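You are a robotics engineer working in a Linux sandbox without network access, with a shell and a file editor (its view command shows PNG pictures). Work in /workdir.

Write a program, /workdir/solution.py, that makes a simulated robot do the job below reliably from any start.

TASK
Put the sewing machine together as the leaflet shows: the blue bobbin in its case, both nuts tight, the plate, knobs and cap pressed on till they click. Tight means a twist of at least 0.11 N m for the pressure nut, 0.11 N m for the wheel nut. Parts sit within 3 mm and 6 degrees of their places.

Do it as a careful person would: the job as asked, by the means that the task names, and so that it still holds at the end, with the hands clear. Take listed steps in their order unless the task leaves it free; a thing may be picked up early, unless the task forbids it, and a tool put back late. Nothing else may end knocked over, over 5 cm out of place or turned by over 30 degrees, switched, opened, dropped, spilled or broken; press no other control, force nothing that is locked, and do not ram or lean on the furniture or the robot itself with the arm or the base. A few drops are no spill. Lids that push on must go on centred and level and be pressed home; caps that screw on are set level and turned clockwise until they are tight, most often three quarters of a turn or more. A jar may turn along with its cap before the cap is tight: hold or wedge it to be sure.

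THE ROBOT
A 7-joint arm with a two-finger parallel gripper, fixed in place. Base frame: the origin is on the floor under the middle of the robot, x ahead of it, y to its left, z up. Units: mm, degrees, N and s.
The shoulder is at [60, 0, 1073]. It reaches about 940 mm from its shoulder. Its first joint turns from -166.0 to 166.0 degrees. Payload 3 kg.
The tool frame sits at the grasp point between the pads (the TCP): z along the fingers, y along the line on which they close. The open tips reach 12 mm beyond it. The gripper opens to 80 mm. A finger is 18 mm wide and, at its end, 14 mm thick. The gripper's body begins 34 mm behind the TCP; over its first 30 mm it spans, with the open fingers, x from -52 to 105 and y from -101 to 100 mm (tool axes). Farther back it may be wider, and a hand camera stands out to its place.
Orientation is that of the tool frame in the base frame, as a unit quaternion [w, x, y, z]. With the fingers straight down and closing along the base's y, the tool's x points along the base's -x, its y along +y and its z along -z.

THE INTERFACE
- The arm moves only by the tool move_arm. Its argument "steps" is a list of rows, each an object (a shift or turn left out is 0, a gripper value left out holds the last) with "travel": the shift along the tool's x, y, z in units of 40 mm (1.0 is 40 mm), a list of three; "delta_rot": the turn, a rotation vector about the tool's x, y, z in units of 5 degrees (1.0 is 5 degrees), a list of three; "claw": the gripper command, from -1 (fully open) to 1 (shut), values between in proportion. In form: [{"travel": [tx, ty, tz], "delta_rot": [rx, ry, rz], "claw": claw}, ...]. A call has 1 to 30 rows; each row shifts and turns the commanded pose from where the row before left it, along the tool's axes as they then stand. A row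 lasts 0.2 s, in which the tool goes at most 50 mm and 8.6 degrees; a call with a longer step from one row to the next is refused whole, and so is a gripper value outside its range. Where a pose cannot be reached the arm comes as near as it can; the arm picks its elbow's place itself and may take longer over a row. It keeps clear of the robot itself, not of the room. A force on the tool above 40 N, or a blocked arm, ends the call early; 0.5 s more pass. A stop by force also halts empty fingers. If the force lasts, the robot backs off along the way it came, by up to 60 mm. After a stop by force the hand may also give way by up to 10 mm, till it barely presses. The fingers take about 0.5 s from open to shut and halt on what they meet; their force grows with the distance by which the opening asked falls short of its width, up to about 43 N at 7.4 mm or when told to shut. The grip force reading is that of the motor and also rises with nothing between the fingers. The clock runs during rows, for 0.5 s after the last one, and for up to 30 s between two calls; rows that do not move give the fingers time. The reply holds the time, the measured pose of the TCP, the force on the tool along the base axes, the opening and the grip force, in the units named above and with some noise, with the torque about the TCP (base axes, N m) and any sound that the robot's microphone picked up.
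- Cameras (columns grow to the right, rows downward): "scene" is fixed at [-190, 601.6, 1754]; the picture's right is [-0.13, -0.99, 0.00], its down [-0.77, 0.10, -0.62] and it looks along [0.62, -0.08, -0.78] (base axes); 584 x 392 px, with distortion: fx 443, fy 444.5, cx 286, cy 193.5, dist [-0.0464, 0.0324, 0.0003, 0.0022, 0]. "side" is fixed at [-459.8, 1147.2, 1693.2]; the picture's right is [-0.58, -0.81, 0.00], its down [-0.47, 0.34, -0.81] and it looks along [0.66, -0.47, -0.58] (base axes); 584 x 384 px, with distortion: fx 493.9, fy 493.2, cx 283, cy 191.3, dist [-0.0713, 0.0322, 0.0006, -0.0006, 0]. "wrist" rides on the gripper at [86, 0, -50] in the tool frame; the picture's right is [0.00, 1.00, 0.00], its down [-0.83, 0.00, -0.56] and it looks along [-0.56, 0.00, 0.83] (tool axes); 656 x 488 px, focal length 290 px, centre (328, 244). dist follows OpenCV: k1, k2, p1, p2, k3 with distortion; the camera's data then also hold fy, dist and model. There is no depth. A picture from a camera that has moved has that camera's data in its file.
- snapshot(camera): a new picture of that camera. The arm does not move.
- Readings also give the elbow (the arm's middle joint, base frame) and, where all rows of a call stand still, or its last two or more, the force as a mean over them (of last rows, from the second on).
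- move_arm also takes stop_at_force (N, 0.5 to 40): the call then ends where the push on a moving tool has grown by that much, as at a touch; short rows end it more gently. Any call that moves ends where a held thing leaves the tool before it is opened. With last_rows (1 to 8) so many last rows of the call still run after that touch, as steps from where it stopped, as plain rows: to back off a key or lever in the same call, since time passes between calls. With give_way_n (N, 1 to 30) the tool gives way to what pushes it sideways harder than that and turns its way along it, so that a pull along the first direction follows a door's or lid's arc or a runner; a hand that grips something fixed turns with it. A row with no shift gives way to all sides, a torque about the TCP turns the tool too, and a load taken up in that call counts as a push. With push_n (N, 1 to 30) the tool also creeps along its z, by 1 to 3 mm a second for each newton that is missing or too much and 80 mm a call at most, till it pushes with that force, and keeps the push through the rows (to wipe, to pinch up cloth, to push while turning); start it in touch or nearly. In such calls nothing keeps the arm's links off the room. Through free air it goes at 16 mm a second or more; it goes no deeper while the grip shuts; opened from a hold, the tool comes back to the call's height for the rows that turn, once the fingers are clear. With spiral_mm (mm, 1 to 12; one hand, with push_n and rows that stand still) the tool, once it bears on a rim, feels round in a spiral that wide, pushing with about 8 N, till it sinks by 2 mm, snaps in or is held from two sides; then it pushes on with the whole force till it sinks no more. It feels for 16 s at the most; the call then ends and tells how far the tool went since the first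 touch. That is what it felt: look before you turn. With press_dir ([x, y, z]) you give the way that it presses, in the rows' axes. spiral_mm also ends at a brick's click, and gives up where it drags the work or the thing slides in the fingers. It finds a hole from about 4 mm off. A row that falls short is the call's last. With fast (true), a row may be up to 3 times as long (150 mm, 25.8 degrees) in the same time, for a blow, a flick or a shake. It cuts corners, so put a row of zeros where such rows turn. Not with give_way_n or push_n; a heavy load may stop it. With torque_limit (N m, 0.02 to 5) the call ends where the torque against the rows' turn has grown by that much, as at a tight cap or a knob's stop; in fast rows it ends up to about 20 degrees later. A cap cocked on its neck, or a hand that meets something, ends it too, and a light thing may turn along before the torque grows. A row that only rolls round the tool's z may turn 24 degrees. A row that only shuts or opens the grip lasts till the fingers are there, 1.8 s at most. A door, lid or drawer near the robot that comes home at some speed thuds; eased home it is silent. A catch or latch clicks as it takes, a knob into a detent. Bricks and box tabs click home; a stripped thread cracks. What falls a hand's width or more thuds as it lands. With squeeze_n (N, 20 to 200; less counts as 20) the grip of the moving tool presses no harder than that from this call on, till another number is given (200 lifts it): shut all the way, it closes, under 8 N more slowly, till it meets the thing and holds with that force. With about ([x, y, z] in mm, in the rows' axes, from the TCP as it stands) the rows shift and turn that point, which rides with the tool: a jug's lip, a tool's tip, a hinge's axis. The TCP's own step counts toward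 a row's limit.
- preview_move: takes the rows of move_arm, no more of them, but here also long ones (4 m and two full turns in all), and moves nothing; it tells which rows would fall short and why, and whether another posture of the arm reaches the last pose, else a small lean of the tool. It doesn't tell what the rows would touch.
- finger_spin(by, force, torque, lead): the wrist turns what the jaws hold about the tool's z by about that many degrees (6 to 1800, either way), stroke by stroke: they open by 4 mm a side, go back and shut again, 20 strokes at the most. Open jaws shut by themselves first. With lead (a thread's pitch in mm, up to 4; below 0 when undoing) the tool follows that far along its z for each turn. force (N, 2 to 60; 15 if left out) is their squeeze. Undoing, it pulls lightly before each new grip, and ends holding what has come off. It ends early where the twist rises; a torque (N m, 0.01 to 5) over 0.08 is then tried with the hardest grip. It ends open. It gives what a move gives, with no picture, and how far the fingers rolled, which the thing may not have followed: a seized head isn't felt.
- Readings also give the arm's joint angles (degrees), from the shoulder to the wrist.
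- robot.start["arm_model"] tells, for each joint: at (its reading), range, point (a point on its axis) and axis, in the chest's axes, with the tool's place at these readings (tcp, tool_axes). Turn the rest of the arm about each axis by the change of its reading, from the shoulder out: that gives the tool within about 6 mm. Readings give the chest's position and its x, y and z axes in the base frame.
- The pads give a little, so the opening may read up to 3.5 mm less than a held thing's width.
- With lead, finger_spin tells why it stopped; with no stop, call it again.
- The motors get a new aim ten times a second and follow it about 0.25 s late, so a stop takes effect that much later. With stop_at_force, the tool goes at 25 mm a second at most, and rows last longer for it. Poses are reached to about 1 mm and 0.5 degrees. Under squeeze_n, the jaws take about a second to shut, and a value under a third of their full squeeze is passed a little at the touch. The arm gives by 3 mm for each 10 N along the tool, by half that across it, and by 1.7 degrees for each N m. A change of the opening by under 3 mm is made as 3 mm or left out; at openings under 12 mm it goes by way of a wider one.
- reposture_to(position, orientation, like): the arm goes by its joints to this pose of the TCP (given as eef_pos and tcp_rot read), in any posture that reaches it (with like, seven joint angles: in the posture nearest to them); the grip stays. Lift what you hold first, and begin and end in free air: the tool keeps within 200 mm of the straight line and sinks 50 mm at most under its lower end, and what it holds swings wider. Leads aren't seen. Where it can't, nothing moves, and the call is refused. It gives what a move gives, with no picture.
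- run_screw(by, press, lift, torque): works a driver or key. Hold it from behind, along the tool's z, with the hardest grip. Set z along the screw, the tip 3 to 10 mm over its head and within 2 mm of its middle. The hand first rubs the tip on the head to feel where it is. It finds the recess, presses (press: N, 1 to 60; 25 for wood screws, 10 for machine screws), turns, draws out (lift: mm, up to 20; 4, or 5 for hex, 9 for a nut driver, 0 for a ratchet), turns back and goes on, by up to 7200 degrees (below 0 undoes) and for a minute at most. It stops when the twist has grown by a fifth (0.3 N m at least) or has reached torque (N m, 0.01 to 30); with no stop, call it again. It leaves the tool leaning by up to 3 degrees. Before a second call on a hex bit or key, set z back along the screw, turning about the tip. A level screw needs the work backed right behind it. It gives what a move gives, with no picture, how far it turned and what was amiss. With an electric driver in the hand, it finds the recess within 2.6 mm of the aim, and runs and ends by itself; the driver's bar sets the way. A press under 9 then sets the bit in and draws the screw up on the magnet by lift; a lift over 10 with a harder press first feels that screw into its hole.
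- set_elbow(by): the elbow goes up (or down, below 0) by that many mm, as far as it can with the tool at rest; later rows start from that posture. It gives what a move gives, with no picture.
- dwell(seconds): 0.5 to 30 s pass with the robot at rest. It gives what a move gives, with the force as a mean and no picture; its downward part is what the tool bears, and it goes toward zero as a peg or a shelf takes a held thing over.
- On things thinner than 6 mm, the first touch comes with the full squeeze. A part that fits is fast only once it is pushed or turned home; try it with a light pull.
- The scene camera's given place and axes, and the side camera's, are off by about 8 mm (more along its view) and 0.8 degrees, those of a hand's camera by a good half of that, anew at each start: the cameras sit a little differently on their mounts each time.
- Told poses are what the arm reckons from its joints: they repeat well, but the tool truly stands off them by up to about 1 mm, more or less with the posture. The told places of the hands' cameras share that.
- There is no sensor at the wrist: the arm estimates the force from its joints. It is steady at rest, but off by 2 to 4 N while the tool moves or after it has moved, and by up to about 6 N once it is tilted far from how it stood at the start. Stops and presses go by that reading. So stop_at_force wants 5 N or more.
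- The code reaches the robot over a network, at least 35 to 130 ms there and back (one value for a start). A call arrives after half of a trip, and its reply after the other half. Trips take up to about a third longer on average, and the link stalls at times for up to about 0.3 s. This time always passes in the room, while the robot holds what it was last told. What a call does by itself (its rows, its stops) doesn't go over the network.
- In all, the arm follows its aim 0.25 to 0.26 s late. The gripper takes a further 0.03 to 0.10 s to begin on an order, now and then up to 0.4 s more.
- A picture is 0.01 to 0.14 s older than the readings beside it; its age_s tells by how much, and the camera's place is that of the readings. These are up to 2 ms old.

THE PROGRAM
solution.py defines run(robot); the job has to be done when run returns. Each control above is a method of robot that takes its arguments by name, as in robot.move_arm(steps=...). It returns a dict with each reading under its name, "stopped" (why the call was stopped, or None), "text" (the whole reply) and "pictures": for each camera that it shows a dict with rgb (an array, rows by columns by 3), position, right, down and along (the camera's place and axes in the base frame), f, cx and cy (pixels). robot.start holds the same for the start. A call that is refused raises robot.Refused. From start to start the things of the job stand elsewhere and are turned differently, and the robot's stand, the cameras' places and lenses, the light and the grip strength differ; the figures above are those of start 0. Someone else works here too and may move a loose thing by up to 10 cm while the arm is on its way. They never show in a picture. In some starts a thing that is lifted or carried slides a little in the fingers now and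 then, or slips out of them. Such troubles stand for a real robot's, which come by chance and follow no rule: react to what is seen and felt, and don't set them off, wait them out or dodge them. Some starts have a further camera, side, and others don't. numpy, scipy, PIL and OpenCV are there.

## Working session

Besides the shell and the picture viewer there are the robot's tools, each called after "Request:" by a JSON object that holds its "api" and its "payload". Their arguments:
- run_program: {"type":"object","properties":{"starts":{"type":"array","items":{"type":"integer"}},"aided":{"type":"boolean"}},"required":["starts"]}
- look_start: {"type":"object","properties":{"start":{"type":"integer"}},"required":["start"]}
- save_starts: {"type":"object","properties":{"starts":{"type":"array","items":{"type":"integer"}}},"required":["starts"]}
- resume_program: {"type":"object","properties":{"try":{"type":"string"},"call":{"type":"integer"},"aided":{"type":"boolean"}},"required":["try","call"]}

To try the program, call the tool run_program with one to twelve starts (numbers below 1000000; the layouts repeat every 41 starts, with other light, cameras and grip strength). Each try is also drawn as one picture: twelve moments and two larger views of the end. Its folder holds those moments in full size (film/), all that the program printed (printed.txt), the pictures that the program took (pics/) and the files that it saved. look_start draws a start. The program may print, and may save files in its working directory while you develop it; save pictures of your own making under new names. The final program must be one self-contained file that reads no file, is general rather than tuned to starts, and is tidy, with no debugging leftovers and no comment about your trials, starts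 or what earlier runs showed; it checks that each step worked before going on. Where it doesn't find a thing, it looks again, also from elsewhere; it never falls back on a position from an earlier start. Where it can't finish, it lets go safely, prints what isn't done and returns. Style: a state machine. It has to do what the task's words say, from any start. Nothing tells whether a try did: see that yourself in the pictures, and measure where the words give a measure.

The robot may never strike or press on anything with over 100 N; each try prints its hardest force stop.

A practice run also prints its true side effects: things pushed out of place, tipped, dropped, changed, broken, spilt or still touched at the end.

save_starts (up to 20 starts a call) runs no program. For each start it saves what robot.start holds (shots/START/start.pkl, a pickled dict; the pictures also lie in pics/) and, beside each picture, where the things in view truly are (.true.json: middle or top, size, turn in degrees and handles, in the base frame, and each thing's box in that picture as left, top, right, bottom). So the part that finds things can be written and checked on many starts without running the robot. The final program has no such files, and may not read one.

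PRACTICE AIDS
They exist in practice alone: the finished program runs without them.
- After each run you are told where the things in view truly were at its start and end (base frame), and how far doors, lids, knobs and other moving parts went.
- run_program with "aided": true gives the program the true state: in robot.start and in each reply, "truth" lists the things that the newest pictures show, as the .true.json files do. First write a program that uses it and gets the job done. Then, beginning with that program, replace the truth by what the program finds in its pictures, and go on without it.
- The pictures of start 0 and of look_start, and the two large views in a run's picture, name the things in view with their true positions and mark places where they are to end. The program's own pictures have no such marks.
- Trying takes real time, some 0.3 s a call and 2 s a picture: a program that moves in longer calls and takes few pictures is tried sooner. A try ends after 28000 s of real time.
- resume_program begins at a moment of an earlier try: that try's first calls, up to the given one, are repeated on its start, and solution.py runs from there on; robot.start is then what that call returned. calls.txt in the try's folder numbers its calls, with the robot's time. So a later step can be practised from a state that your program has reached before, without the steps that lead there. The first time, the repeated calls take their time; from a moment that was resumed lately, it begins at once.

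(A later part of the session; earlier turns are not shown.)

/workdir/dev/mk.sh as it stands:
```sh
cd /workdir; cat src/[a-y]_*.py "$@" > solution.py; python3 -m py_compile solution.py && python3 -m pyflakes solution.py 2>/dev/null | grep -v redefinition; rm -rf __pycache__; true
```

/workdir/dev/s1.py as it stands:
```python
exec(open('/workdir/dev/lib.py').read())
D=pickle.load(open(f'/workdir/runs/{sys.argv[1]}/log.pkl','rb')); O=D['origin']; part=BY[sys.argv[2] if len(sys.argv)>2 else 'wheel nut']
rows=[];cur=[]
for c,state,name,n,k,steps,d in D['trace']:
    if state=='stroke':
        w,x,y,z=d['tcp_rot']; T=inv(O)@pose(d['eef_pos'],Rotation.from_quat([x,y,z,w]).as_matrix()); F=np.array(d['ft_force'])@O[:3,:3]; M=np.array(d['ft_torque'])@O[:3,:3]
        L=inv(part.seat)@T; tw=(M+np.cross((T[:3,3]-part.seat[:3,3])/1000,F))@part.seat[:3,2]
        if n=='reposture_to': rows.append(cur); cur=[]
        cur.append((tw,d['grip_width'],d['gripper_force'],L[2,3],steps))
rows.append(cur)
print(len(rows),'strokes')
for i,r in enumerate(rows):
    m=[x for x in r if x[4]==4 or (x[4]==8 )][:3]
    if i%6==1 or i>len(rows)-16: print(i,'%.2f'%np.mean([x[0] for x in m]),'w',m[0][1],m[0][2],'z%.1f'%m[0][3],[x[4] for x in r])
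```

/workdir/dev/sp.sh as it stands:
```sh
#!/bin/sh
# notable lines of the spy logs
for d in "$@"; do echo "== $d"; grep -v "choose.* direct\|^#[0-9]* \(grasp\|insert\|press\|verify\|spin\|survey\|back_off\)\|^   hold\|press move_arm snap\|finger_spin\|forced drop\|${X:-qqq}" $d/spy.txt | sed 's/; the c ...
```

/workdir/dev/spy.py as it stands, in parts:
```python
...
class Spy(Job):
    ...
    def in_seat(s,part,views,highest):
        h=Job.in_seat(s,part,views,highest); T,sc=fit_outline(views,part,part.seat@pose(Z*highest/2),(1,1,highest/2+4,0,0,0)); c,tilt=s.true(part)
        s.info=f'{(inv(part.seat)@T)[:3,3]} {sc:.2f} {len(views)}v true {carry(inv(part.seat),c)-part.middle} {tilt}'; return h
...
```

Request:
{"api": "run_program", "payload": {"starts": [2,8], "aided": true}}

```text
start 2: the program ran to its end; ended at 651 s after 435 calls; force stops 0; side effects: none; picture: runs/031_start2/film.png
truly, at the start (base frame, mm): bobbin case middle [285.0, 640.0, 738.0], turned 154.0 degrees; wound bobbin middle [125.0, 578.0, 736.0], turned 34.0 degrees; presser spring middle [338.0, 437.0, 740.0], turned -29.0 degrees; hand wheel middle [659.0, 158.0, 748.0], turned -47.0 degrees; thread reel middle [396.0, 390.0, 752.0], turned 70.0 degrees; empty bobbin middle [252.0, 584.0, 736.0], turned -144.0 degrees; cover plate middle [103.0, 664.0, 738.0], turned 140.0 degrees; pressure nut middle [304.0, 512.0, 737.0], turned -162.0 degrees; tension knob middle [200.0, 564.0, 740.0], turned -69.0 degrees; stitch knob middle [342.0, 349.0, 741.0], turned 45.0 degrees; wheel nut middle [515.0, 275.0, 738.0], turned -87.0 degrees; reel cap middle [754.0, 374.0, 737.0], turned -147.0 degrees
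truly, at the end (base frame, mm): bobbin case middle [285.0, 640.0, 738.0], turned 154.0 degrees; wound bobbin middle [125.0, 578.0, 736.0], turned 34.0 degrees; presser spring middle [338.0, 437.0, 740.0], turned -29.0 degrees; hand wheel middle [636.0, 389.0, 930.0], turned 45.0 degrees; thread reel middle [396.0, 390.0, 752.0], turned 70.0 degrees; empty bobbin middle [252.0, 584.0, 736.0], turned -144.0 degrees; cover plate middle [103.0, 664.0, 738.0], turned 140.0 degrees; pressure nut middle [304.0, 512.0, 737.0], turned -162.0 degrees; tension knob middle [200.0, 564.0, 740.0], turned -69.0 degrees; stitch knob middle [342.0, 349.0, 741.0], turned 45.0 degrees; wheel nut middle [655.0, 370.0, 930.0], turned -135.0 degrees; reel cap middle [754.0, 374.0, 737.0], turned -147.0 degrees; sewing machine middle [509.0, 516.0, 872.0], turned -45.0 degrees
The machine is put together.

start 8: the program ran to its end; ended at 673 s after 428 calls; force stops 0; side effects: none; picture: runs/031_start8/film.png
truly, at the start (base frame, mm): bobbin case middle [410.0, 321.0, 738.0], turned -12.0 degrees; wound bobbin middle [338.0, 621.0, 736.0], turned -72.0 degrees; presser spring middle [471.0, 184.0, 740.0], turned -120.0 degrees; hand wheel middle [804.0, 131.0, 748.0], turned 68.0 degrees; thread reel middle [450.0, 232.0, 752.0], turned 179.0 degrees; empty bobbin middle [252.0, 715.0, 736.0], turned 113.0 degrees; cover plate middle [241.0, 488.0, 738.0], turned -120.0 degrees; pressure nut middle [288.0, 418.0, 737.0], turned -126.0 degrees; tension knob middle [614.0, 42.0, 740.0], turned -99.0 degrees; stitch knob middle [577.0, 150.0, 741.0], turned 107.0 degrees; wheel nut middle [712.0, -49.0, 738.0], turned -91.0 degrees; reel cap middle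 [675.0, 177.0, 737.0], turned 129.0 degrees; sewing machine middle [544.0, 410.0, 872.0], turned -45.0 degrees
truly, at the end (base frame, mm): bobbin case middle [410.0, 321.0, 738.0], turned -12.0 degrees; wound bobbin middle [338.0, 621.0, 736.0], turned -72.0 degrees; presser spring middle [471.0, 184.0, 740.0], turned -120.0 degrees; hand wheel middle [672.0, 283.0, 930.0], turned 45.0 degrees; thread reel middle [450.0, 232.0, 752.0], turned 179.0 degrees; empty bobbin middle [252.0, 715.0, 736.0], turned 113.0 degrees; cover plate middle [241.0, 488.0, 738.0], turned -120.0 degrees; pressure nut middle [288.0, 418.0, 737.0], turned -126.0 degrees; tension knob middle [614.0, 42.0, 740.0], turned -99.0 degrees; stitch knob middle [577.0, 150.0, 741.0], turned 107.0 degrees; wheel nut middle [691.0, 264.0, 930.0], turned -135.0 degrees; reel cap middle [675.0, 177.0, 737.0], turned 129.0 degrees; sewing machine middle [544.0, 410.0, 872.0], turned -45.0 degrees
The machine is put together.
```

```bash
cd /workdir; for r in 031_start2 031_start8; do python3 dev/s1.py $r; grep "verify\|TROUBLE" runs/$r/spy.txt; done
```

```text
49 strokes
1 -0.01 w 31.6 19.9 z22.6 [0, 2, 4, 4, 4, 1, 12]
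7 -0.10 w 31.6 19.6 z21.6 [0, 2, 4, 4, 4, 1, 12]
13 -0.12 w 31.6 19.6 z20.4 [0, 2, 4, 4, 4, 1, 12]
19 -0.09 w 31.6 19.7 z18.8 [0, 2, 4, 4, 4, 1, 12]
25 -0.10 w 31.6 19.5 z17.3 [0, 2, 4, 4, 4, 1, 12]
31 -0.17 w 31.2 32.9 z16.2 [0, 2, 4, 4, 4, 1, 12]
34 -0.10 w 40.2 0.1 z16.6 [0, 4, 4, 4, 1, 12]
35 -0.15 w 31.2 32.8 z16.1 [0, 2, 4, 4, 4, 1, 12]
36 -0.07 w 40.2 0.0 z15.9 [0, 4, 4, 4, 1, 12]
37 -0.17 w 31.2 32.8 z16.7 [0, 2, 4, 4, 4, 1, 12]
38 -0.13 w 40.0 0.0 z16.7 [0, 4, 4, 4, 1, 12]
39 -0.11 w 31.2 33.5 z16.0 [0, 2, 4, 4, 4, 1, 12]
40 -0.10 w 40.2 0.0 z16.1 [0, 4, 4, 4, 1, 12]
41 0.07 w 31.2 32.8 z16.4 [0, 2, 4, 4, 4, 1, 12]
42 -0.15 w 39.6 0.1 z16.6 [0, 4, 4, 4, 1, 12]
43 0.11 w 31.2 32.9 z16.7 [0, 2, 4, 4, 4, 1, 12]
44 -0.05 w 39.6 0.0 z15.7 [0, 4, 4, 4, 1, 12]
45 0.07 w 31.2 32.7 z16.7 [0, 2, 4, 4, 4, 1, 12]
46 -0.07 w 39.6 0.1 z16.2 [0, 4, 4, 4, 1, 12]
47 0.04 w 31.2 33.6 z16.2 [0, 2, 4, 4, 4, 1, 12]
48 -0.13 w 39.6 0.0 z16.1 [0, 4, 4, 4, 1, 12, 6]
#66 verify hand wheel [ 0.22  0.24 -2.58] 0.50 2v true [ 0.89 -0.11 -0.52] 90
#430 verify wheel nut [-0.02 -0.18  0.62] 0.57 2v true [ 0.89 -0.1  -0.35] 90
48 strokes
1 0.10 w 31.5 20.2 z24.3 [0, 2, 4, 4, 4, 1, 12]
7 0.06 w 31.8 20.1 z22.7 [0, 2, 4, 4, 4, 1, 12]
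13 0.14 w 31.2 19.2 z20.8 [0, 2, 4, 4, 4, 1, 12]
19 0.10 w 30.9 19.3 z20.2 [0, 2, 4, 4, 4, 1, 12]
25 0.13 w 30.9 19.4 z19.1 [0, 2, 4, 4, 4, 1, 12]
31 0.21 w 30.9 19.5 z17.9 [0, 2, 4, 4, 4, 1, 12]
33 0.24 w 39.9 0.1 z18.1 [0, 4, 4, 4, 1, 12]
34 0.17 w 30.9 33.1 z17.6 [0, 2, 4, 4, 4, 1, 12]
35 0.15 w 39.9 0.0 z18.7 [0, 4, 4, 4, 1, 12]
36 0.11 w 30.9 33.2 z17.7 [0, 2, 4, 4, 4, 1, 12]
37 0.18 w 39.9 0.0 z18.3 [0, 4, 4, 4, 1, 12]
38 0.17 w 30.9 33.6 z18.1 [0, 2, 4, 4, 4, 1, 12]
39 0.18 w 39.9 0.1 z17.5 [0, 4, 4, 4, 1, 12]
40 0.30 w 30.9 33.1 z17.4 [0, 2, 4, 4, 4, 1, 12]
41 0.20 w 40.5 0.0 z17.8 [0, 4, 4, 4, 1, 12]
42 0.33 w 31.2 33.1 z18.1 [0, 2, 4, 4, 4, 1, 12]
43 0.20 w 40.5 0.2 z18.2 [0, 4, 4, 4, 1, 12]
44 0.44 w 31.2 33.3 z18.0 [0, 2, 4, 4, 4, 1, 12]
45 0.15 w 40.5 0.0 z18.1 [0, 4, 4, 4, 1, 12]
46 0.38 w 31.2 33.2 z17.8 [0, 2, 4, 4, 4, 1, 12]
47 0.20 w 40.5 0.1 z17.8 [0, 4, 4, 4, 1, 12, 6]
#65 verify hand wheel [-1.06 -0.46 -0.6 ] 0.47 2v true [ 0.56 -0.7  -0.24] 90
#423 verify wheel nut [-0.68 -0.5   1.18] 0.51 2v true [ 0.56 -0.71 -0.07] 90
```

```bash
cd /workdir; sed -i 's/h=Job.in_seat(s,part,views,highest); T,sc/h=Job.in_seat(s,part,views,highest); views=[v for v in views if carry(inv(part.seat),v.eye)[2]>part.height]; T,sc/' dev/spy.py; sh dev/mk.sh dev/spy.py; rm -rf src_v4; cp -r src src_v4; df -h /workdir | tail -1
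```

```text
/dev/vda        252G  5.5G   76G   7% /
```

Request:
{"api": "run_program", "payload": {"starts": [22,26,28,30,31,32,33,34,35,36,37,38], "aided": true}}

```text
start 22: the program ran to its end; ended at 1474 s after 718 calls; force stops 0; side effects: none; picture: runs/032_start22/film.png
truly, at the start (base frame, mm): bobbin case middle [101.0, 634.0, 738.0], turned 105.0 degrees; wound bobbin middle [228.0, 486.0, 736.0], turned 86.0 degrees; presser spring middle [317.0, 379.0, 740.0], turned 100.0 degrees; hand wheel middle [786.0, 291.0, 748.0], turned 44.0 degrees; thread reel middle [502.0, 317.0, 752.0], turned -150.0 degrees; empty bobbin middle [203.0, 811.0, 736.0], turned 126.0 degrees; cover plate middle [260.0, 704.0, 738.0], turned -21.0 degrees; pressure nut middle [182.0, 618.0, 737.0], turned 120.0 degrees; tension knob middle [291.0, 418.0, 740.0], turned -82.0 degrees; stitch knob middle [269.0, 543.0, 741.0], turned 30.0 degrees; wheel nut middle [359.0, 434.0, 738.0], turned -79.0 degrees; reel cap middle [446.0, 251.0, 737.0], turned 105.0 degrees
truly, at the end (base frame, mm): bobbin case middle [393.0, 616.0, 773.0], turned 46.0 degrees; wound bobbin middle [393.0, 616.0, 775.0], turned 41.0 degrees; presser spring middle [458.0, 576.0, 972.0], turned 146.0 degrees; hand wheel middle [636.0, 389.0, 930.0], turned 45.0 degrees; thread reel middle [527.0, 499.0, 980.0], turned -165.0 degrees; empty bobbin middle [593.0, 433.0, 976.0], turned 126.0 degrees; cover plate middle [392.0, 616.0, 790.0], turned -45.0 degrees; pressure nut middle [458.0, 576.0, 989.0], turned 91.0 degrees; tension knob middle [429.0, 543.0, 895.0], turned -45.0 degrees; stitch knob middle [557.0, 402.0, 855.0], turned 135.0 degrees; wheel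 nut middle [655.0, 370.0, 930.0], turned -135.0 degrees; reel cap middle [527.0, 499.0, 1010.0], turned 120.0 degrees; sewing machine middle [509.0, 516.0, 872.0], turned -45.0 degrees
The machine is put together.

start 26: the simulator could not run this start; take another

start 28: the program did not end by itself; ended at 209 s after 134 calls; force stops 0; side effects: sewing plate is still touched; picture: runs/032_start28/film.png
truly, at the start (base frame, mm): bobbin case middle [276.0, 419.0, 738.0], turned -73.0 degrees; wound bobbin middle [216.0, 480.0, 736.0], turned -65.0 degrees; presser spring middle [313.0, 744.0, 740.0], turned 48.0 degrees; hand wheel middle [657.0, 146.0, 748.0], turned 33.0 degrees; thread reel middle [475.0, 133.0, 752.0], turned 145.0 degrees; empty bobbin middle [244.0, 700.0, 736.0], turned -3.0 degrees; cover plate middle [78.0, 683.0, 738.0], turned 143.0 degrees; pressure nut middle [371.0, 354.0, 737.0], turned 146.0 degrees; tension knob middle [261.0, 755.0, 740.0], turned 157.0 degrees; stitch knob middle [552.0, 198.0, 741.0], turned 90.0 degrees; wheel nut middle [472.0, 244.0, 738.0], turned 8.0 degrees; reel cap middle [576.0, 295.0, 737.0], turned -107.0 degrees
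truly, at the end (base frame, mm): bobbin case middle [321.0, 616.0, 773.0], turned -118.0 degrees; wound bobbin middle [322.0, 616.0, 775.0], turned -110.0 degrees; presser spring middle [313.0, 744.0, 740.0], turned 48.0 degrees; hand wheel middle [657.0, 146.0, 748.0], turned 33.0 degrees; thread reel middle [475.0, 133.0, 752.0], turned 145.0 degrees; empty bobbin middle [244.0, 700.0, 736.0], turned -3.0 degrees; cover plate middle [322.0, 616.0, 791.0], turned -44.0 degrees; pressure nut middle [371.0, 354.0, 737.0], turned 146.0 degrees; tension knob middle [261.0, 755.0, 740.0], turned 157.0 degrees; stitch knob middle [552.0, 198.0, 741.0], turned 90.0 degrees; wheel nut middle [472.0, 244.0, 738.0], turned 8.0 degrees; reel cap middle [576.0, 295.0, 737.0], turned -107.0 degrees; sewing machine middle [438.0, 516.0, 872.0], turned -45.0 degrees; leaflet middle [389.0, 940.0, 863.0], turned -31.0 degrees

start 30: the program ran to its end; ended at 1621 s after 753 calls; force stops 0; side effects: none; picture: runs/032_start30/film.png
truly, at the start (base frame, mm): bobbin case middle [344.0, 597.0, 738.0], turned -65.0 degrees; wound bobbin middle [240.0, 622.0, 736.0], turned -167.0 degrees; presser spring middle [267.0, 297.0, 740.0], turned 176.0 degrees; hand wheel middle [817.0, 166.0, 748.0], turned 94.0 degrees; thread reel middle [539.0, 57.0, 752.0], turned -98.0 degrees; empty bobbin middle [323.0, 343.0, 736.0], turned -7.0 degrees; cover plate middle [278.0, 509.0, 738.0], turned 102.0 degrees; pressure nut middle [499.0, 189.0, 737.0], turned -106.0 degrees; tension knob middle [486.0, 122.0, 740.0], turned -12.0 degrees; stitch knob middle [373.0, 242.0, 741.0], turned -43.0 degrees; wheel nut middle [658.0, 46.0, 738.0], turned -139.0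 degrees; reel cap middle [767.0, 57.0, 737.0], turned 42.0 degrees
truly, at the end (base frame, mm): bobbin case middle [428.0, 439.0, 773.0], turned -98.0 degrees; wound bobbin middle [427.0, 438.0, 775.0], turned 164.0 degrees; presser spring middle [493.0, 399.0, 972.0], turned 177.0 degrees; hand wheel middle [672.0, 212.0, 930.0], turned 45.0 degrees; thread reel middle [562.0, 322.0, 980.0], turned -83.0 degrees; empty bobbin middle [628.0, 256.0, 976.0], turned -37.0 degrees; cover plate middle [428.0, 439.0, 790.0], turned -45.0 degrees; pressure nut middle [494.0, 399.0, 989.0], turned -61.0 degrees; tension knob middle [464.0, 367.0, 895.0], turned -45.0 degrees; stitch knob middle [593.0, 225.0, 855.0], turned 135.0 degrees; wheel nut middle [691.0, 193.0, 930.0], turned -135.0 degrees; reel cap middle [562.0, 322.0, 1010.0], turned 104.0 degrees; sewing machine middle [544.0, 339.0, 872.0], turned -45.0 degrees
bobbin case: it is not between the fingers
wheel nut: it is not seen in its place
The machine is put together.

start 31: the program ran to its end; ended at 1474 s after 684 calls; force stops 0; side effects: none; picture: runs/032_start31/film.png
truly, at the start (base frame, mm): bobbin case middle [213.0, 626.0, 738.0], turned 148.0 degrees; wound bobbin middle [439.0, 157.0, 736.0], turned 60.0 degrees; presser spring middle [214.0, 353.0, 740.0], turned -155.0 degrees; hand wheel middle [822.0, 121.0, 748.0], turned 109.0 degrees; thread reel middle [411.0, 230.0, 752.0], turned 132.0 degrees; empty bobbin middle [275.0, 701.0, 736.0], turned 27.0 degrees; cover plate middle [357.0, 595.0, 738.0], turned 19.0 degrees; pressure nut middle [357.0, 317.0, 737.0], turned 49.0 degrees; tension knob middle [497.0, 177.0, 740.0], turned 38.0 degrees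; stitch knob middle [674.0, 163.0, 741.0], turned 64.0 degrees; wheel nut middle [732.0, 62.0, 738.0], turned -60.0 degrees; reel cap middle [654.0, 101.0, 737.0], turned -95.0 degrees; sewing machine middle [509.0, 375.0, 872.0], turned -45.0 degrees
truly, at the end (base frame, mm): bobbin case middle [393.0, 474.0, 773.0], turned 118.0 degrees; wound bobbin middle [392.0, 474.0, 775.0], turned 60.0 degrees; presser spring middle [458.0, 434.0, 972.0], turned -140.0 degrees; hand wheel middle [636.0, 247.0, 930.0], turned 45.0 degrees; thread reel middle [527.0, 357.0, 980.0], turned 147.0 degrees; empty bobbin middle [593.0, 292.0, 976.0], turned 27.0 degrees; cover plate middle [392.0, 474.0, 790.0], turned -45.0 degrees; pressure nut middle [458.0, 434.0, 989.0], turned 33.0 degrees; tension knob middle [429.0, 402.0, 895.0], turned 135.0 degrees; stitch knob middle [557.0, 260.0, 855.0], turned 135.0 degrees; wheel nut middle [655.0, 228.0, 930.0], turned 45.0 degrees; reel cap middle [527.0, 357.0, 1010.0], turned -50.0 degrees; sewing machine middle [509.0, 375.0, 872.0], turned -45.0 degrees
The machine is put together.

start 32: the program ran to its end; ended at 1683 s after 763 calls; force stops 0; side effects: none; picture: runs/032_start32/film.png
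truly, at the start (base frame, mm): bobbin case middle [247.0, 571.0, 738.0], turned 158.0 degrees; wound bobbin middle [458.0, 349.0, 736.0], turned -42.0 degrees; presser spring middle [241.0, 689.0, 740.0], turned -116.0 degrees; hand wheel middle [761.0, 122.0, 748.0], turned 155.0 degrees; thread reel middle [369.0, 372.0, 752.0], turned 52.0 degrees; empty bobbin middle [308.0, 435.0, 736.0], turned 33.0 degrees; cover plate middle [387.0, 638.0, 738.0], turned 6.0 degrees; pressure nut middle [320.0, 549.0, 737.0], turned 166.0 degrees; tension knob middle [284.0, 484.0, 740.0], turned -171.0 degrees; stitch knob middle [604.0, 132.0, 741.0], turned 45.0 degrees; wheel nut middle [514.0, 238.0, 738.0], turned -18.0 degrees; reel cap middle [575.0, 201.0, 737.0], turned 59.0 degrees
truly, at the end (base frame, mm): bobbin case middle [464.0, 545.0, 773.0], turned 134.0 degrees; wound bobbin middle [663.0, 362.0, 976.0], turned -73.0 degrees; presser spring middle [529.0, 505.0, 972.0], turned -146.0 degrees; hand wheel middle [707.0, 318.0, 930.0], turned -135.0 degrees; thread reel middle [597.0, 428.0, 980.0], turned -9.0 degrees; empty bobbin middle [463.0, 545.0, 775.0], turned 3.0 degrees; cover plate middle [463.0, 545.0, 790.0], turned -45.0 degrees; pressure nut middle [529.0, 505.0, 989.0], turned 139.0 degrees; tension knob middle [500.0, 473.0, 895.0], turned 135.0 degrees; stitch knob middle [628.0, 331.0, 855.0], turned -45.0 degrees; wheel nut middle [726.0, 299.0, 930.0], turned 45.0 degrees; reel cap middle [598.0, 428.0, 1010.0], turned 89.0 degrees; sewing machine middle [580.0, 446.0, 872.0], turned -45.0 degrees
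bobbin case: it is not between the fingers
The machine is put together.

start 33: the program ran to its end; ended at 1732 s after 782 calls; force stops 0; side effects: none; picture: runs/032_start33/film.png
truly, at the start (base frame, mm): bobbin case middle [275.0, 530.0, 738.0], turned 35.0 degrees; wound bobbin middle [330.0, 308.0, 736.0], turned 3.0 degrees; presser spring middle [433.0, 191.0, 740.0], turned -171.0 degrees; hand wheel middle [769.0, 153.0, 748.0], turned 114.0 degrees; thread reel middle [551.0, 35.0, 752.0], turned -104.0 degrees; empty bobbin middle [330.0, 641.0, 736.0], turned 90.0 degrees; cover plate middle [213.0, 575.0, 738.0], turned -37.0 degrees; pressure nut middle [211.0, 441.0, 737.0], turned -43.0 degrees; tension knob middle [191.0, 339.0, 740.0], turned -23.0 degrees; stitch knob middle [478.0, 121.0, 741.0], turned -139.0 degrees; wheel nut middle [613.0, 56.0, 738.0], turned 43.0 degrees; reel cap middle [660.0, 13.0, 737.0], turned -172.0 degrees; sewing machine middle [509.0, 375.0, 872.0], turned -45.0 degrees
truly, at the end (base frame, mm): bobbin case middle [393.0, 474.0, 773.0], turned 26.0 degrees; wound bobbin middle [393.0, 474.0, 775.0], turned -57.0 degrees; hand wheel middle [636.0, 247.0, 930.0], turned 45.0 degrees; thread reel middle [527.0, 357.0, 980.0], turned -59.0 degrees; empty bobbin middle [593.0, 291.0, 976.0], turned 45.0 degrees; cover plate middle [392.0, 474.0, 790.0], turned -45.0 degrees; pressure nut middle [458.0, 434.0, 989.0], turned -63.0 degrees; tension knob middle [429.0, 402.0, 895.0], turned -45.0 degrees; stitch knob middle [557.0, 260.0, 855.0], turned 135.0 degrees; wheel nut middle [655.0, 228.0, 930.0], turned 45.0 degrees; reel cap middle [527.0, 357.0, 1010.0], turned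 -155.0 degrees; sewing machine middle [509.0, 375.0, 872.0], turned -45.0 degrees
bobbin case: it is not between the fingers
hand wheel: a move was stopped: stopped in row 7: the held thing left 
The machine is put together.

start 34: the program ran to its end; ended at 1566 s after 757 calls; force stops 0; side effects: none; picture: runs/032_start34/film.png
truly, at the start (base frame, mm): bobbin case middle [567.0, 63.0, 738.0], turned -67.0 degrees; wound bobbin middle [522.0, -102.0, 736.0], turned -96.0 degrees; presser spring middle [641.0, 323.0, 740.0], turned 123.0 degrees; hand wheel middle [818.0, -365.0, 748.0], turned 18.0 degrees; thread reel middle [653.0, -410.0, 752.0], turned 91.0 degrees; empty bobbin middle [806.0, 241.0, 736.0], turned -128.0 degrees; cover plate middle [537.0, 190.0, 738.0], turned 164.0 degrees; pressure nut middle [592.0, 115.0, 737.0], turned -94.0 degrees; tension knob middle [517.0, -170.0, 740.0], turned -127.0 degrees; stitch knob middle [555.0, -344.0, 741.0], turned 6.0 degrees; wheel nut middle [666.0, -287.0, 738.0], turned 98.0 degrees; reel cap middle [536.0, -22.0, 737.0], turned 175.0 degrees
truly, at the end (base frame, mm): bobbin case middle [712.0, 108.0, 773.0], turned -171.0 degrees; wound bobbin middle [712.0, 107.0, 775.0], turned -111.0 degrees; presser spring middle [731.0, 32.0, 972.0], turned 123.0 degrees; hand wheel middle [725.0, -225.0, 930.0], turned 0.0 degrees; thread reel middle [724.0, -71.0, 980.0], turned 121.0 degrees; empty bobbin middle [725.0, -163.0, 976.0], turned -128.0 degrees; cover plate middle [713.0, 108.0, 790.0], turned 90.0 degrees; pressure nut middle [731.0, 33.0, 989.0], turned -154.0 degrees; tension knob middle [687.0, 31.0, 895.0], turned 90.0 degrees; stitch knob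 middle [678.0, -160.0, 855.0], turned -90.0 degrees; wheel nut middle [725.0, -252.0, 930.0], turned 0.0 degrees; reel cap middle [725.0, -70.0, 1010.0], turned -169.0 degrees; sewing machine middle [725.0, -45.0, 872.0], turned -90.0 degrees
The machine is put together.

start 35: the program ran to its end; ended at 1117 s after 448 calls; force stops 1, the hardest at 40 N; side effects: none; picture: runs/032_start35/film.png
truly, at the start (base frame, mm): bobbin case middle [311.0, 614.0, 738.0], turned -33.0 degrees; wound bobbin middle [223.0, 441.0, 736.0], turned 56.0 degrees; presser spring middle [261.0, 632.0, 740.0], turned -177.0 degrees; hand wheel middle [811.0, 145.0, 748.0], turned 90.0 degrees; thread reel middle [622.0, 64.0, 752.0], turned 120.0 degrees; empty bobbin middle [241.0, 326.0, 736.0], turned 155.0 degrees; cover plate middle [149.0, 636.0, 738.0], turned -103.0 degrees; pressure nut middle [210.0, 532.0, 737.0], turned 108.0 degrees; tension knob middle [379.0, 181.0, 740.0], turned 47.0 degrees; stitch knob middle [468.0, 112.0, 741.0], turned 45.0 degrees; wheel nut middle [311.0, 313.0, 738.0], turned 174.0 degrees; reel cap middle [352.0, 277.0, 737.0], turned 66.0 degrees
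truly, at the end (base frame, mm): bobbin case middle [358.0, 510.0, 773.0], turned -60.0 degrees; wound bobbin middle [357.0, 511.0, 775.0], turned 28.0 degrees; presser spring middle [423.0, 469.0, 972.0], turned -178.0 degrees; hand wheel middle [601.0, 283.0, 930.0], turned 45.0 degrees; thread reel middle [492.0, 393.0, 980.0], turned 180.0 degrees; empty bobbin middle [557.0, 327.0, 976.0], turned 76.0 degrees; cover plate middle [357.0, 510.0, 790.0], turned 135.0 degrees; pressure nut middle [423.0, 470.0, 989.0], turned 93.0 degrees; tension knob middle [393.0, 437.0, 895.0], turned 135.0 degrees; stitch knob middle [522.0, 296.0, 855.0], turned -45.0 degrees; wheel nut middle [620.0, 264.0, 930.0], turned -135.0 degrees; reel cap middle [491.0, 392.0, 1010.0], turned 124.0 degrees; sewing machine middle [474.0, 410.0, 872.0], turned -45.0 degrees
The machine is put together.

start 36: the program did not end by itself; ended at 367 s after 183 calls; force stops 0; side effects: none; picture: runs/032_start36/film.png
truly, at the start (base frame, mm): bobbin case middle [288.0, 716.0, 738.0], turned 102.0 degrees; wound bobbin middle [299.0, 647.0, 736.0], turned 128.0 degrees; presser spring middle [345.0, 701.0, 740.0], turned 57.0 degrees; hand wheel middle [617.0, 224.0, 748.0], turned -50.0 degrees; thread reel middle [742.0, 266.0, 752.0], turned -65.0 degrees; empty bobbin middle [344.0, 446.0, 736.0], turned 27.0 degrees; cover plate middle [208.0, 561.0, 738.0], turned -148.0 degrees; pressure nut middle [269.0, 455.0, 737.0], turned 166.0 degrees; tension knob middle [526.0, 153.0, 740.0], turned 94.0 degrees; stitch knob middle [392.0, 404.0, 741.0], turned -84.0 degrees; wheel nut middle [437.0, 322.0, 738.0], turned 69.0 degrees; reel cap middle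 [781.0, 151.0, 737.0], turned -46.0 degrees
truly, at the end (base frame, mm): bobbin case middle [393.0, 616.0, 773.0], turned 72.0 degrees; wound bobbin middle [393.0, 616.0, 775.0], turned 113.0 degrees; presser spring middle [250.0, 538.0, 740.0], turned 105.0 degrees; hand wheel middle [617.0, 224.0, 748.0], turned -50.0 degrees; thread reel middle [742.0, 266.0, 752.0], turned -65.0 degrees; empty bobbin middle [344.0, 446.0, 736.0], turned 27.0 degrees; cover plate middle [392.0, 616.0, 790.0], turned 135.0 degrees; pressure nut middle [269.0, 455.0, 737.0], turned 166.0 degrees; tension knob middle [526.0, 153.0, 740.0], turned 94.0 degrees; stitch knob middle [392.0, 404.0, 741.0], turned -84.0 degrees; wheel nut middle [437.0, 322.0, 738.0], turned 69.0 degrees; reel cap middle [781.0, 151.0, 737.0], turned -46.0 degrees; sewing machine middle [509.0, 516.0, 872.0], turned -45.0 degrees
presser spring: it is no longer where it was

start 37: the simulator could not run this start; take another

start 38: the simulator could not run this start; take another
```

```bash
cd /workdir; free -m; for r in 28 36 26; do echo "== $r"; ls -la runs/032_start$r | head -20; tail -5 runs/032_start$r/printed.txt; tail -3 runs/032_start$r/calls.txt | cut -c1-300; done; dmesg 2>/dev/null | tail -5; ps aux --sort=-rss | head -5 | cut -c1-200
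```

```text
               total        used        free      shared  buff/cache   available
Mem:            3984         350        3669          13         178        3634
Swap:              0           0           0
== 28
total 1540
drwxr-xr-x  4 agent agent    4096 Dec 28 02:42 .
drwxr-xr-x 86 agent agent    4096 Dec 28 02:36 ..
-rw-r--r--  1 agent agent    2830 Jan  1  1970 calls.txt
drwxr-xr-x  2 agent agent    4096 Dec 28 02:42 film
-rw-r--r--  1 agent agent 1453887 Jan  1  1970 film.png
drwxr-xr-x  2 agent agent    4096 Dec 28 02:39 pics
-rw-r--r--  1 agent agent       0 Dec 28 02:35 printed.txt
-rw-r--r--  1 agent agent   99852 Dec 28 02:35 solution.py
132 205.7 s snapshot
133 206.8 s move_arm
134 209.2 s move_arm
== 36
total 1632
drwxr-xr-x  4 agent agent    4096 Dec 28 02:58 .
drwxr-xr-x 86 agent agent    4096 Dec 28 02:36 ..
-rw-r--r--  1 agent agent    3955 Jan  1  1970 calls.txt
drwxr-xr-x  2 agent agent    4096 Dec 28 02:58 film
-rw-r--r--  1 agent agent 1541244 Jan  1  1970 film.png
drwxr-xr-x  2 agent agent    4096 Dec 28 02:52 pics
-rw-r--r--  1 agent agent      45 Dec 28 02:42 printed.txt
-rw-r--r--  1 agent agent   99852 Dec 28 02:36 solution.py
presser spring: it is no longer where it was
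181 365.7 s reposture_to
182 366.7 s move_arm
183 367.0 s snapshot
== 26
total 136
drwxr-xr-x  4 agent agent  4096 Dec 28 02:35 .
drwxr-xr-x 86 agent agent  4096 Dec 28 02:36 ..
drwxr-xr-x  2 agent agent 20480 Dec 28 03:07 .link
drwxr-xr-x  2 agent agent  4096 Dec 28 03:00 pics
-rw-r--r--  1 agent agent     0 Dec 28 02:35 printed.txt
-rw-r--r--  1 agent agent 99852 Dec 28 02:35 solution.py
USER       PID %CPU %MEM    VSZ   RSS TTY      STAT START   TIME COMMAND
root         1  0.4  0.3  66304 14248 ?        S<Ll Dec27   3:06 /process_api --firecracker-init --addr 0.0.0.0:2024 --max-ws-buffer-size 32768 --block-local-connections --log-vsock-port 5002 --contro
agent     4845  0.0  0.1   7112  4200 ?        R    03:25   0:00 ps aux --sort=-rss
agent     4823  0.0  0.0   6180  3444 ?        S    03:25   0:00 bash /dev/fd/3tail: cannot open 'runs/032_start26/calls.txt' for reading: No such file or directory
```

```bash
cd /workdir; X=qqq N=14 dev/sp.sh runs/032_start32 runs/032_start30 runs/032_start33; grep "verify" runs/032_start32/spy.txt;  grep "verify presser\|survey" runs/032_start3[023]/spy.txt; cat src/h_finder.py
```

```text
== runs/032_start32
 !moved bobbin case [-326 -147 8] -> [-321 -75 8] tilt 0 in grasp
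 TROUBLE grasp it is not between the fingers 77.6 (0.12, ([ 6.8, -3.8, 0 ]), 8)
 suspect bobbin case 3 v r17 0.68 [-321 -75 8] 0 true [-321 -75 8] 0
 EXAMINED bobbin case 3 v r17 0.63 [-321 -75 8] 0 true [-321 -75 8] 0
#66 search bobbin case took 37 missing []
 !moved empty bobbin [-186 -200 6] -> [-154 -12 97] tilt 0 in aim
 SLID wound bobbin t6 est [-0 0 0.08] -0.0 true [-134.61 142.31 -91.1 ] 0
 !moved empty bobbin [-154 -12 97] -> [-154 -12 45] tilt 0 in verify
#656 stroke wheel nut 
 !moved wound bobbin [ -19 -154 6] -> [116 -0 299] tilt 0 in aim
 SLID empty bobbin t7 est [-0 -0 -0.12] 0.0 true [ 200.56 -183.33 -254.1 ] 0
 !moved wound bobbin [116 -0 299] -> [116 -0 246] tilt 0 in verify
 SLID reel cap t6 est [ 0 -0 -3.64] -0.0 true [-0.61 0.05 -3.85] 0
== runs/032_start30
 !moved bobbin case [-325 41 8] -> [-359 3 8] tilt 0 in grasp
 TROUBLE grasp it is not between the fingers 64.4 (0.11, ([ -1., -12., 0]), 8)
 suspect bobbin case 3 v r17 0.67 [-359 3 8] 0 true [-359 3 8] 0
 suspect bobbin case 1 v r8 0.29 [ 179 -199 8] 0 true [-359 3 8] 0
 suspect bobbin case 1 v r5 0.36 [234 98 18] 90 true [-359 3 8] 0
 EXAMINED bobbin case 3 v r17 0.63 [-359 3 8] 0 true [-359 3 8] 0
#60 search bobbin case took 40 missing []
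 REFUSED reposture_to bring it found no way there; nothing moved [-39.3 69.8 41.9 75.3 49.4 96.7 -45.7] [ -65 89 62 87 32 98 -174]
#637 stroke wheel nut 
 TROUBLE verify it is not seen in its place 1465.2 (0.71, ([-1 , -0.5, 2.6]), 59)
#659 search_seat wheel nut [0.76 0.66 1.16] 0.51 1v true [ 0.03 -0.29 -0.26] 90
== runs/032_start33
 !moved bobbin case [-277 -56 7] -> [-278 27 7] tilt 0 in grasp
 TROUBLE grasp it is not between the fingers 66.1 (0.17, ([12.8, -2.6, 0 ]), 8)
 suspect bobbin case 3 v r16 0.66 [-278 28 8] 0 true [-278 27 7] 0
 suspect bobbin case 1 v r11 0.24 [ 281 -149 18] 90 true [-278 27 7] 0
 suspect bobbin case 1 v r10 0.23 [ 255 -208 18] 90 true [-278 27 7] 0
 suspect bobbin case 1 v r6 0.28 [238 -79 18] 90 true [-278 27 7] 0
 EXAMINED bobbin case 3 v r16 0.64 [-278 28 8] 0 true [-278 27 7] 0
#64 search bobbin case took 52 missing []
 SLIP hand wheel carried 0.0..1.9 s at [340 25 80]
 #292 lift move_arm stopped in row 7: the held thing left the tool {'stopped in row 7': 'the held thing left the tool'}
 TROUBLE lift a move was stopped: stopped in row 7: the held thing left the tool 873.0 
#294 search_seat hand wheel [-0.4 0.4 0.62] 0.55 2v true [-0.66 0.21 0.28] 90
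 !moved hand wheel [339 27 17] -> [350 25 17] tilt 0 in search
 suspect hand wheel 3 v r47 0.66 [349 24 18] 0 true [350 25 17] 0
#93 verify bobbin case [ 0.74  0.24 -0.34] 0.49 2v true [ 0.26  0.53 -0.15] 0
   !moved empty bobbin [-154.  -12.   97.] -> [-154.  -12.   45.] tilt 0 in verify
#121 verify wound bobbin [ 0.29  0.   -0.45] 0.67 2v true [ 134.61 -142.31  -39.1 ] 0
#153 verify cover plate [0.06 0.   0.  ] 0.70 2v true [-0.45 -0.18 -0.35] 0
#182 verify presser spring [-0.1   0.66  0.5 ] 0.41 2v true [-0.5   0.21 -0.35] 0
#224 verify pressure nut [ 0.56  0.37 -0.66] 0.53 2v true [-0.5   0.21 -0.35] 0
#255 verify stitch knob [-0.82  0.    1.24] 0.65 2v true [-0.35  0.46  0.02] 90
#290 verify tension knob [-0.54 -0.22  0.1 ] 0.53 2v true [-0.35  0.37 -0.57] 90
#322 verify hand wheel [-1.86  0.83  0.34] 0.68 1v true [-0.35  0.16 -0.7 ] 90
#667 verify wheel nut [-1.3  -0.46  3.25] 0.69 1v true [-0.35  0.15 -0.53] 90
   !moved wound bobbin [116.  -0. 299.] -> [116.  -0. 246.] tilt 0 in verify
#697 verify empty bobbin [ 0.   -0.27 -0.22] 0.49 2v true [-271.45  -12.18 -201.1 ] 0
#727 verify thread reel [-0.18 -0.18 -0.05] 0.55 2v true [-0.97 -0.16 -0.05] 0
#758 verify reel cap [-0.24  0.4   0.3 ] 0.41 2v true [-0.26  0.55  0.45] 0
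runs/032_start30/spy.txt:#27 survey  [545.24 338.21 729.97] found 12 [0.   0.05 0.   0.01 0.05 0.14 0.  ]
runs/032_start30/spy.txt:#175 verify presser spring [-0.7  -0.1   0.16] 0.49 2v true [-0.92  0.09  0.03] 0
runs/032_start32/spy.txt:#33 survey  [580.82 444.4  730.35] found 12 [ 0.   -0.03 -0.05 -0.04  0.08  0.02 -0.05]
runs/032_start32/spy.txt:#182 verify presser spring [-0.1   0.66  0.5 ] 0.41 2v true [-0.5   0.21 -0.35] 0
runs/032_start33/spy.txt:#27 survey  [510.3  374.09 730.66] found 12 [-0.   -0.01  0.01 -0.01 -0.03 -0.03  0.02]
runs/032_start33/spy.txt:#177 verify presser spring [-0.42  0.34  0.04] 0.46 2v true [-1.05  0.05 -0.66] 0


# ---------------------------------------------------------------- finding the loose parts

# Radius and height at which the top is read; the top's and the flank's redness, blueness and
# lightness, as logarithms against those of the table.
COLOURS = {
    "bobbin case": (15, 16, (0.12, 0.10, -0.62), (0.00, 0.01, -1.28)),
    "wound bobbin": (6.5, 11.5, (0.15, 0.08, 0.05), (-0.15, 0.38, -1.30)),
    "cover plate": (21, 3, (0.14, 0.09, 0.03), None),
    "presser spring": (5.5, 19, (0.08, 0.07, -0.35), (0.04, 0.05, -0.75)),
    "pressure nut": (7, 14, (0.36, -0.75, -0.04), (0.19, -0.72, -0.80)),
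    "stitch knob": (12, 22, (0.21, -0.02, 0.26), (0.13, -0.08, -0.43)),
    "tension knob": (9, 20, (0.90, 0.07, -0.73), (0.62, -0.03, -1.33)),
    "hand wheel": (30, 12, (0.17, 0.09, -1.38), None),
    "wheel nut": (10, 17, (0.15, 0.06, -0.12), (0.01, 0.00, -0.35)),
    "empty bobbin": (6.5, 11.5, (0.14, 0.09, 0.05), (0.11, 0.08, -0.37)),
    "thread reel": (9.5, 44, (0.19, 0.05, 0.33), (-0.28, 0.57, -0.98)),
    "reel cap": (8, 15, (0.18, 0.06, 0.28), (0.12, 0.02, -0.29)),
}
SHADE = np.array([-0.11, -0.06, -0.6])     # what a face loses of these when it is turned from the lamps to the side
SCREENS = MACHINE + [LEAFLET_BOARD]


def open_ground(points, level):
    """Whether the points lie over those parts of the table, or of the bed, on which loose things can rest."""
    free = np.all([solid.distance(points) > 5 for solid in SCREENS if solid.top > level + 1], 0)
    return free & supports(points, level, 3) & (norm(points[..., :2] - WELL, axis=-1) > 24)


@lru_cache(maxsize=32)
def against_table(view):
    """The picture's tones less those of the table in it, or None if it does not show that."""
    points = level_grid(-570, 570, TABLE_FRONT, -TABLE_FRONT, 1, 12).reshape(-1, 3)
    points = points[open_ground(points, 0) & view.sees(points, SCREENS)]
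    return view.tones - np.median(view.read(points, view.tones), 0) if len(points) > 20 else None


def oddness(views, points, screens, level=0):
    """How unlike the ground the points look in the view where they do least: about 1 on a thing, NaN if unseen.

    The table is plain; the patterned bed is compared with an earlier view from the same place.
    """
    least = np.full(len(points), np.nan)
    for view in views:
        if against_table(view) is not None and (view.earlier or not level):
            asked = np.flatnonzero(view.shows(points) & ~(least < 0.5))
            seen = asked[view.sees(points[asked], screens)]
            if level:
                seen = seen[view.earlier.sees(points[seen])]
                odd = (view.read(points[seen], view.tones) - view.earlier.read(points[seen], view.earlier.tones)) / (0.12, 0.12, 0.3)
            else:
                odd = view.read(points[seen], against_table(view)) / (0.09, 0.09, 0.7)
            least[seen] = np.fmin(least[seen], norm(odd, axis=-1))
    return least


def blobs(views, screens, level=0, heights=(6,)):
    """The middle and the radius of each thing that the views show at one of the heights over the table or the bed."""
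    points = level_grid(-570, 570, TABLE_FRONT, -TABLE_FRONT, level, 2)
    ground = open_ground(points + Z * 6, level)
    odd = np.zeros(ground.shape, np.float32)
    for height in heights:
        odd[ground] = np.fmax(odd[ground], oddness(views, points[ground] + Z * height, screens, level))
    found = cv2.GaussianBlur(np.minimum(odd, 1.5), (0, 0), 1) > 0.75
    depth = cv2.GaussianBlur(cv2.distanceTransform(found.astype(np.uint8), cv2.DIST_L2, 5), (0, 0), 0.6) * 2
    things = []
    while depth.max() > 2.2 and len(things) < 30:
        cell = np.unravel_index(depth.argmax(), depth.shape)
        things.append((points[cell], depth[cell]))
        depth[norm(points - points[cell], axis=-1) < 1.4 * depth[cell] + 9] = 0
    return things


def could_be(part, radius):
    """Whether a blob of this radius can be the part; one of chrome may mirror the table nearly all over."""
    least = 0 if part in (WHEEL_NUT, EMPTY_BOBBIN) else 0.45 * min(part.radius, part.height) - 2
    return least < radius < 1.3 * part.radius + 8


def likeness(views, part, T, screens):
    """How like the part the colours at this pose are: 0.8 to 1 for the part itself, and 0.8 if there is no telling."""
    radius, height, *colours = COLOURS[part.name]
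    readings = [], []
    for view in views:
        sight = unit(carry(inv(T), view.eye) - part.middle)
        end = CIRCLE * radius + Z * height * (sight[2] > 0) if abs(sight[2]) > 0.3 else CIRCLE[:0]
        flank = CIRCLE[CIRCLE @ sight > 0.3] * part.radius * 0.93 + Z * part.height * 0.4
        for reading, ring in zip(readings, (end, flank)):
            points = carry(T, ring)
            points = points[view.sees(points, screens)]
            if against_table(view) is not None and len(points) > 3:
                reading.append(np.median(view.read(points, against_table(view)), 0))
    shades = np.outer((1, -0.6), SHADE) * (slant_of(T) == 90)
    misses = [(np.median(reading, 0) - colour - shade) / (np.abs(colour) * (0.3, 0.3, 0) + (0.07, 0.07, 0.5))
              for reading, colour, shade in zip(readings, colours, shades) if reading and colour]
    return 1 / (1 + (np.mean(norm(misses, axis=1)) if misses else 1) ** 2 / 4)


def seeing(views, place, screens):
    """The three views that show a place from nearest."""
    views = [view for view in views if view.sees(place[None] + Z * 8, screens)[0]]
    return sorted(views, key=lambda view: norm(view.eye - place))[:3]


def find_parts(views, parts, screens):
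    """The poses of those of the parts that the views show standing on the table."""
    things = blobs(views, screens)
    poses, scores = {}, np.zeros((len(things), len(parts)))
    for (i, (place, radius)), (k, part) in product(enumerate(things), enumerate(parts)):
        if could_be(part, radius):
            near, reach = seeing(views, place, screens), 6 + part.height / 4 + part.radius / 6
            poses[i, k], score = fit_outline(near, part, pose(place), level_freedom(part, np.eye(4), reach, 90), screens, 1.5)
            scores[i, k] = np.nan_to_num(score) * likeness(near, part, poses[i, k], screens)
    pairs = zip(*linear_sum_assignment(scores ** 2, maximize=True))
    return {parts[k]: poses[i, k] for i, k in pairs if scores[i, k] > 0.3}


def stance(views, part, place, screens, fallen):
    """How well a part fits the views near a place, and its pose; if it may have fallen, in any way that it can rest."""
    ways = [resting(part, 0)]
    if fallen and part not in REVERSIBLE:
        ways.append(resting(part, 180))
    if fallen and part is not PLATE:
        ways += [turn(Z * yaw) @ resting(part, 90) for yaw in range(0, 180 if part in REVERSIBLE else 360, 15)]
    fits = [(-np.inf, 0, None)]
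    for way in ways:
        freedom = level_freedom(part, way, 8 + part.height / 4 + part.radius / 6, 90 if part is PLATE else 6)
        T, score = fit_outline(views, part, pose(place) @ way, freedom, screens, 1.5)
        length = sum(len(points) for _, points, _ in sights(views, part, T, screens))
        room = min(solid.distance(carry(T, part.middle)) for solid in MACHINE) - min(part.radius, part.height / 2)
        if length > 30 * len(views) and room > -2.5:
            fits.append(((score - 0.2) * length, score, T))
    return max(fits, key=lambda fit: fit[0])[1:]


def identify(views, place, radius, parts, missing, screens):
    """Which of the parts a blob is most like, how much, and its pose."""
    fits = [(0, None, None)]
    for part in parts:
        if could_be(part, radius):
            score, T = stance(views, part, place, screens, part in missing)
            fits.append((score and score * likeness(views, part, T, screens), part, T))
    return max(fits, key=lambda fit: fit[0])


def suspects(views, missing, screens):
    """The places and radii of the blobs that look something like a missing part, the likeliest first."""
    found = []
    for level in (0, BED_HEIGHT):
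        for place, radius in blobs(views, screens, level, (6, 14)):
            score, part, T = identify(seeing(views, place, screens), place, radius, missing, missing, screens)
            if score > 0.18:
                found.append((score, carry(T, part.middle) * (1, 1, 0) + Z * level, radius))
    return [suspect[1:] for suspect in sorted(found, key=lambda suspect: -suspect[0])]
```

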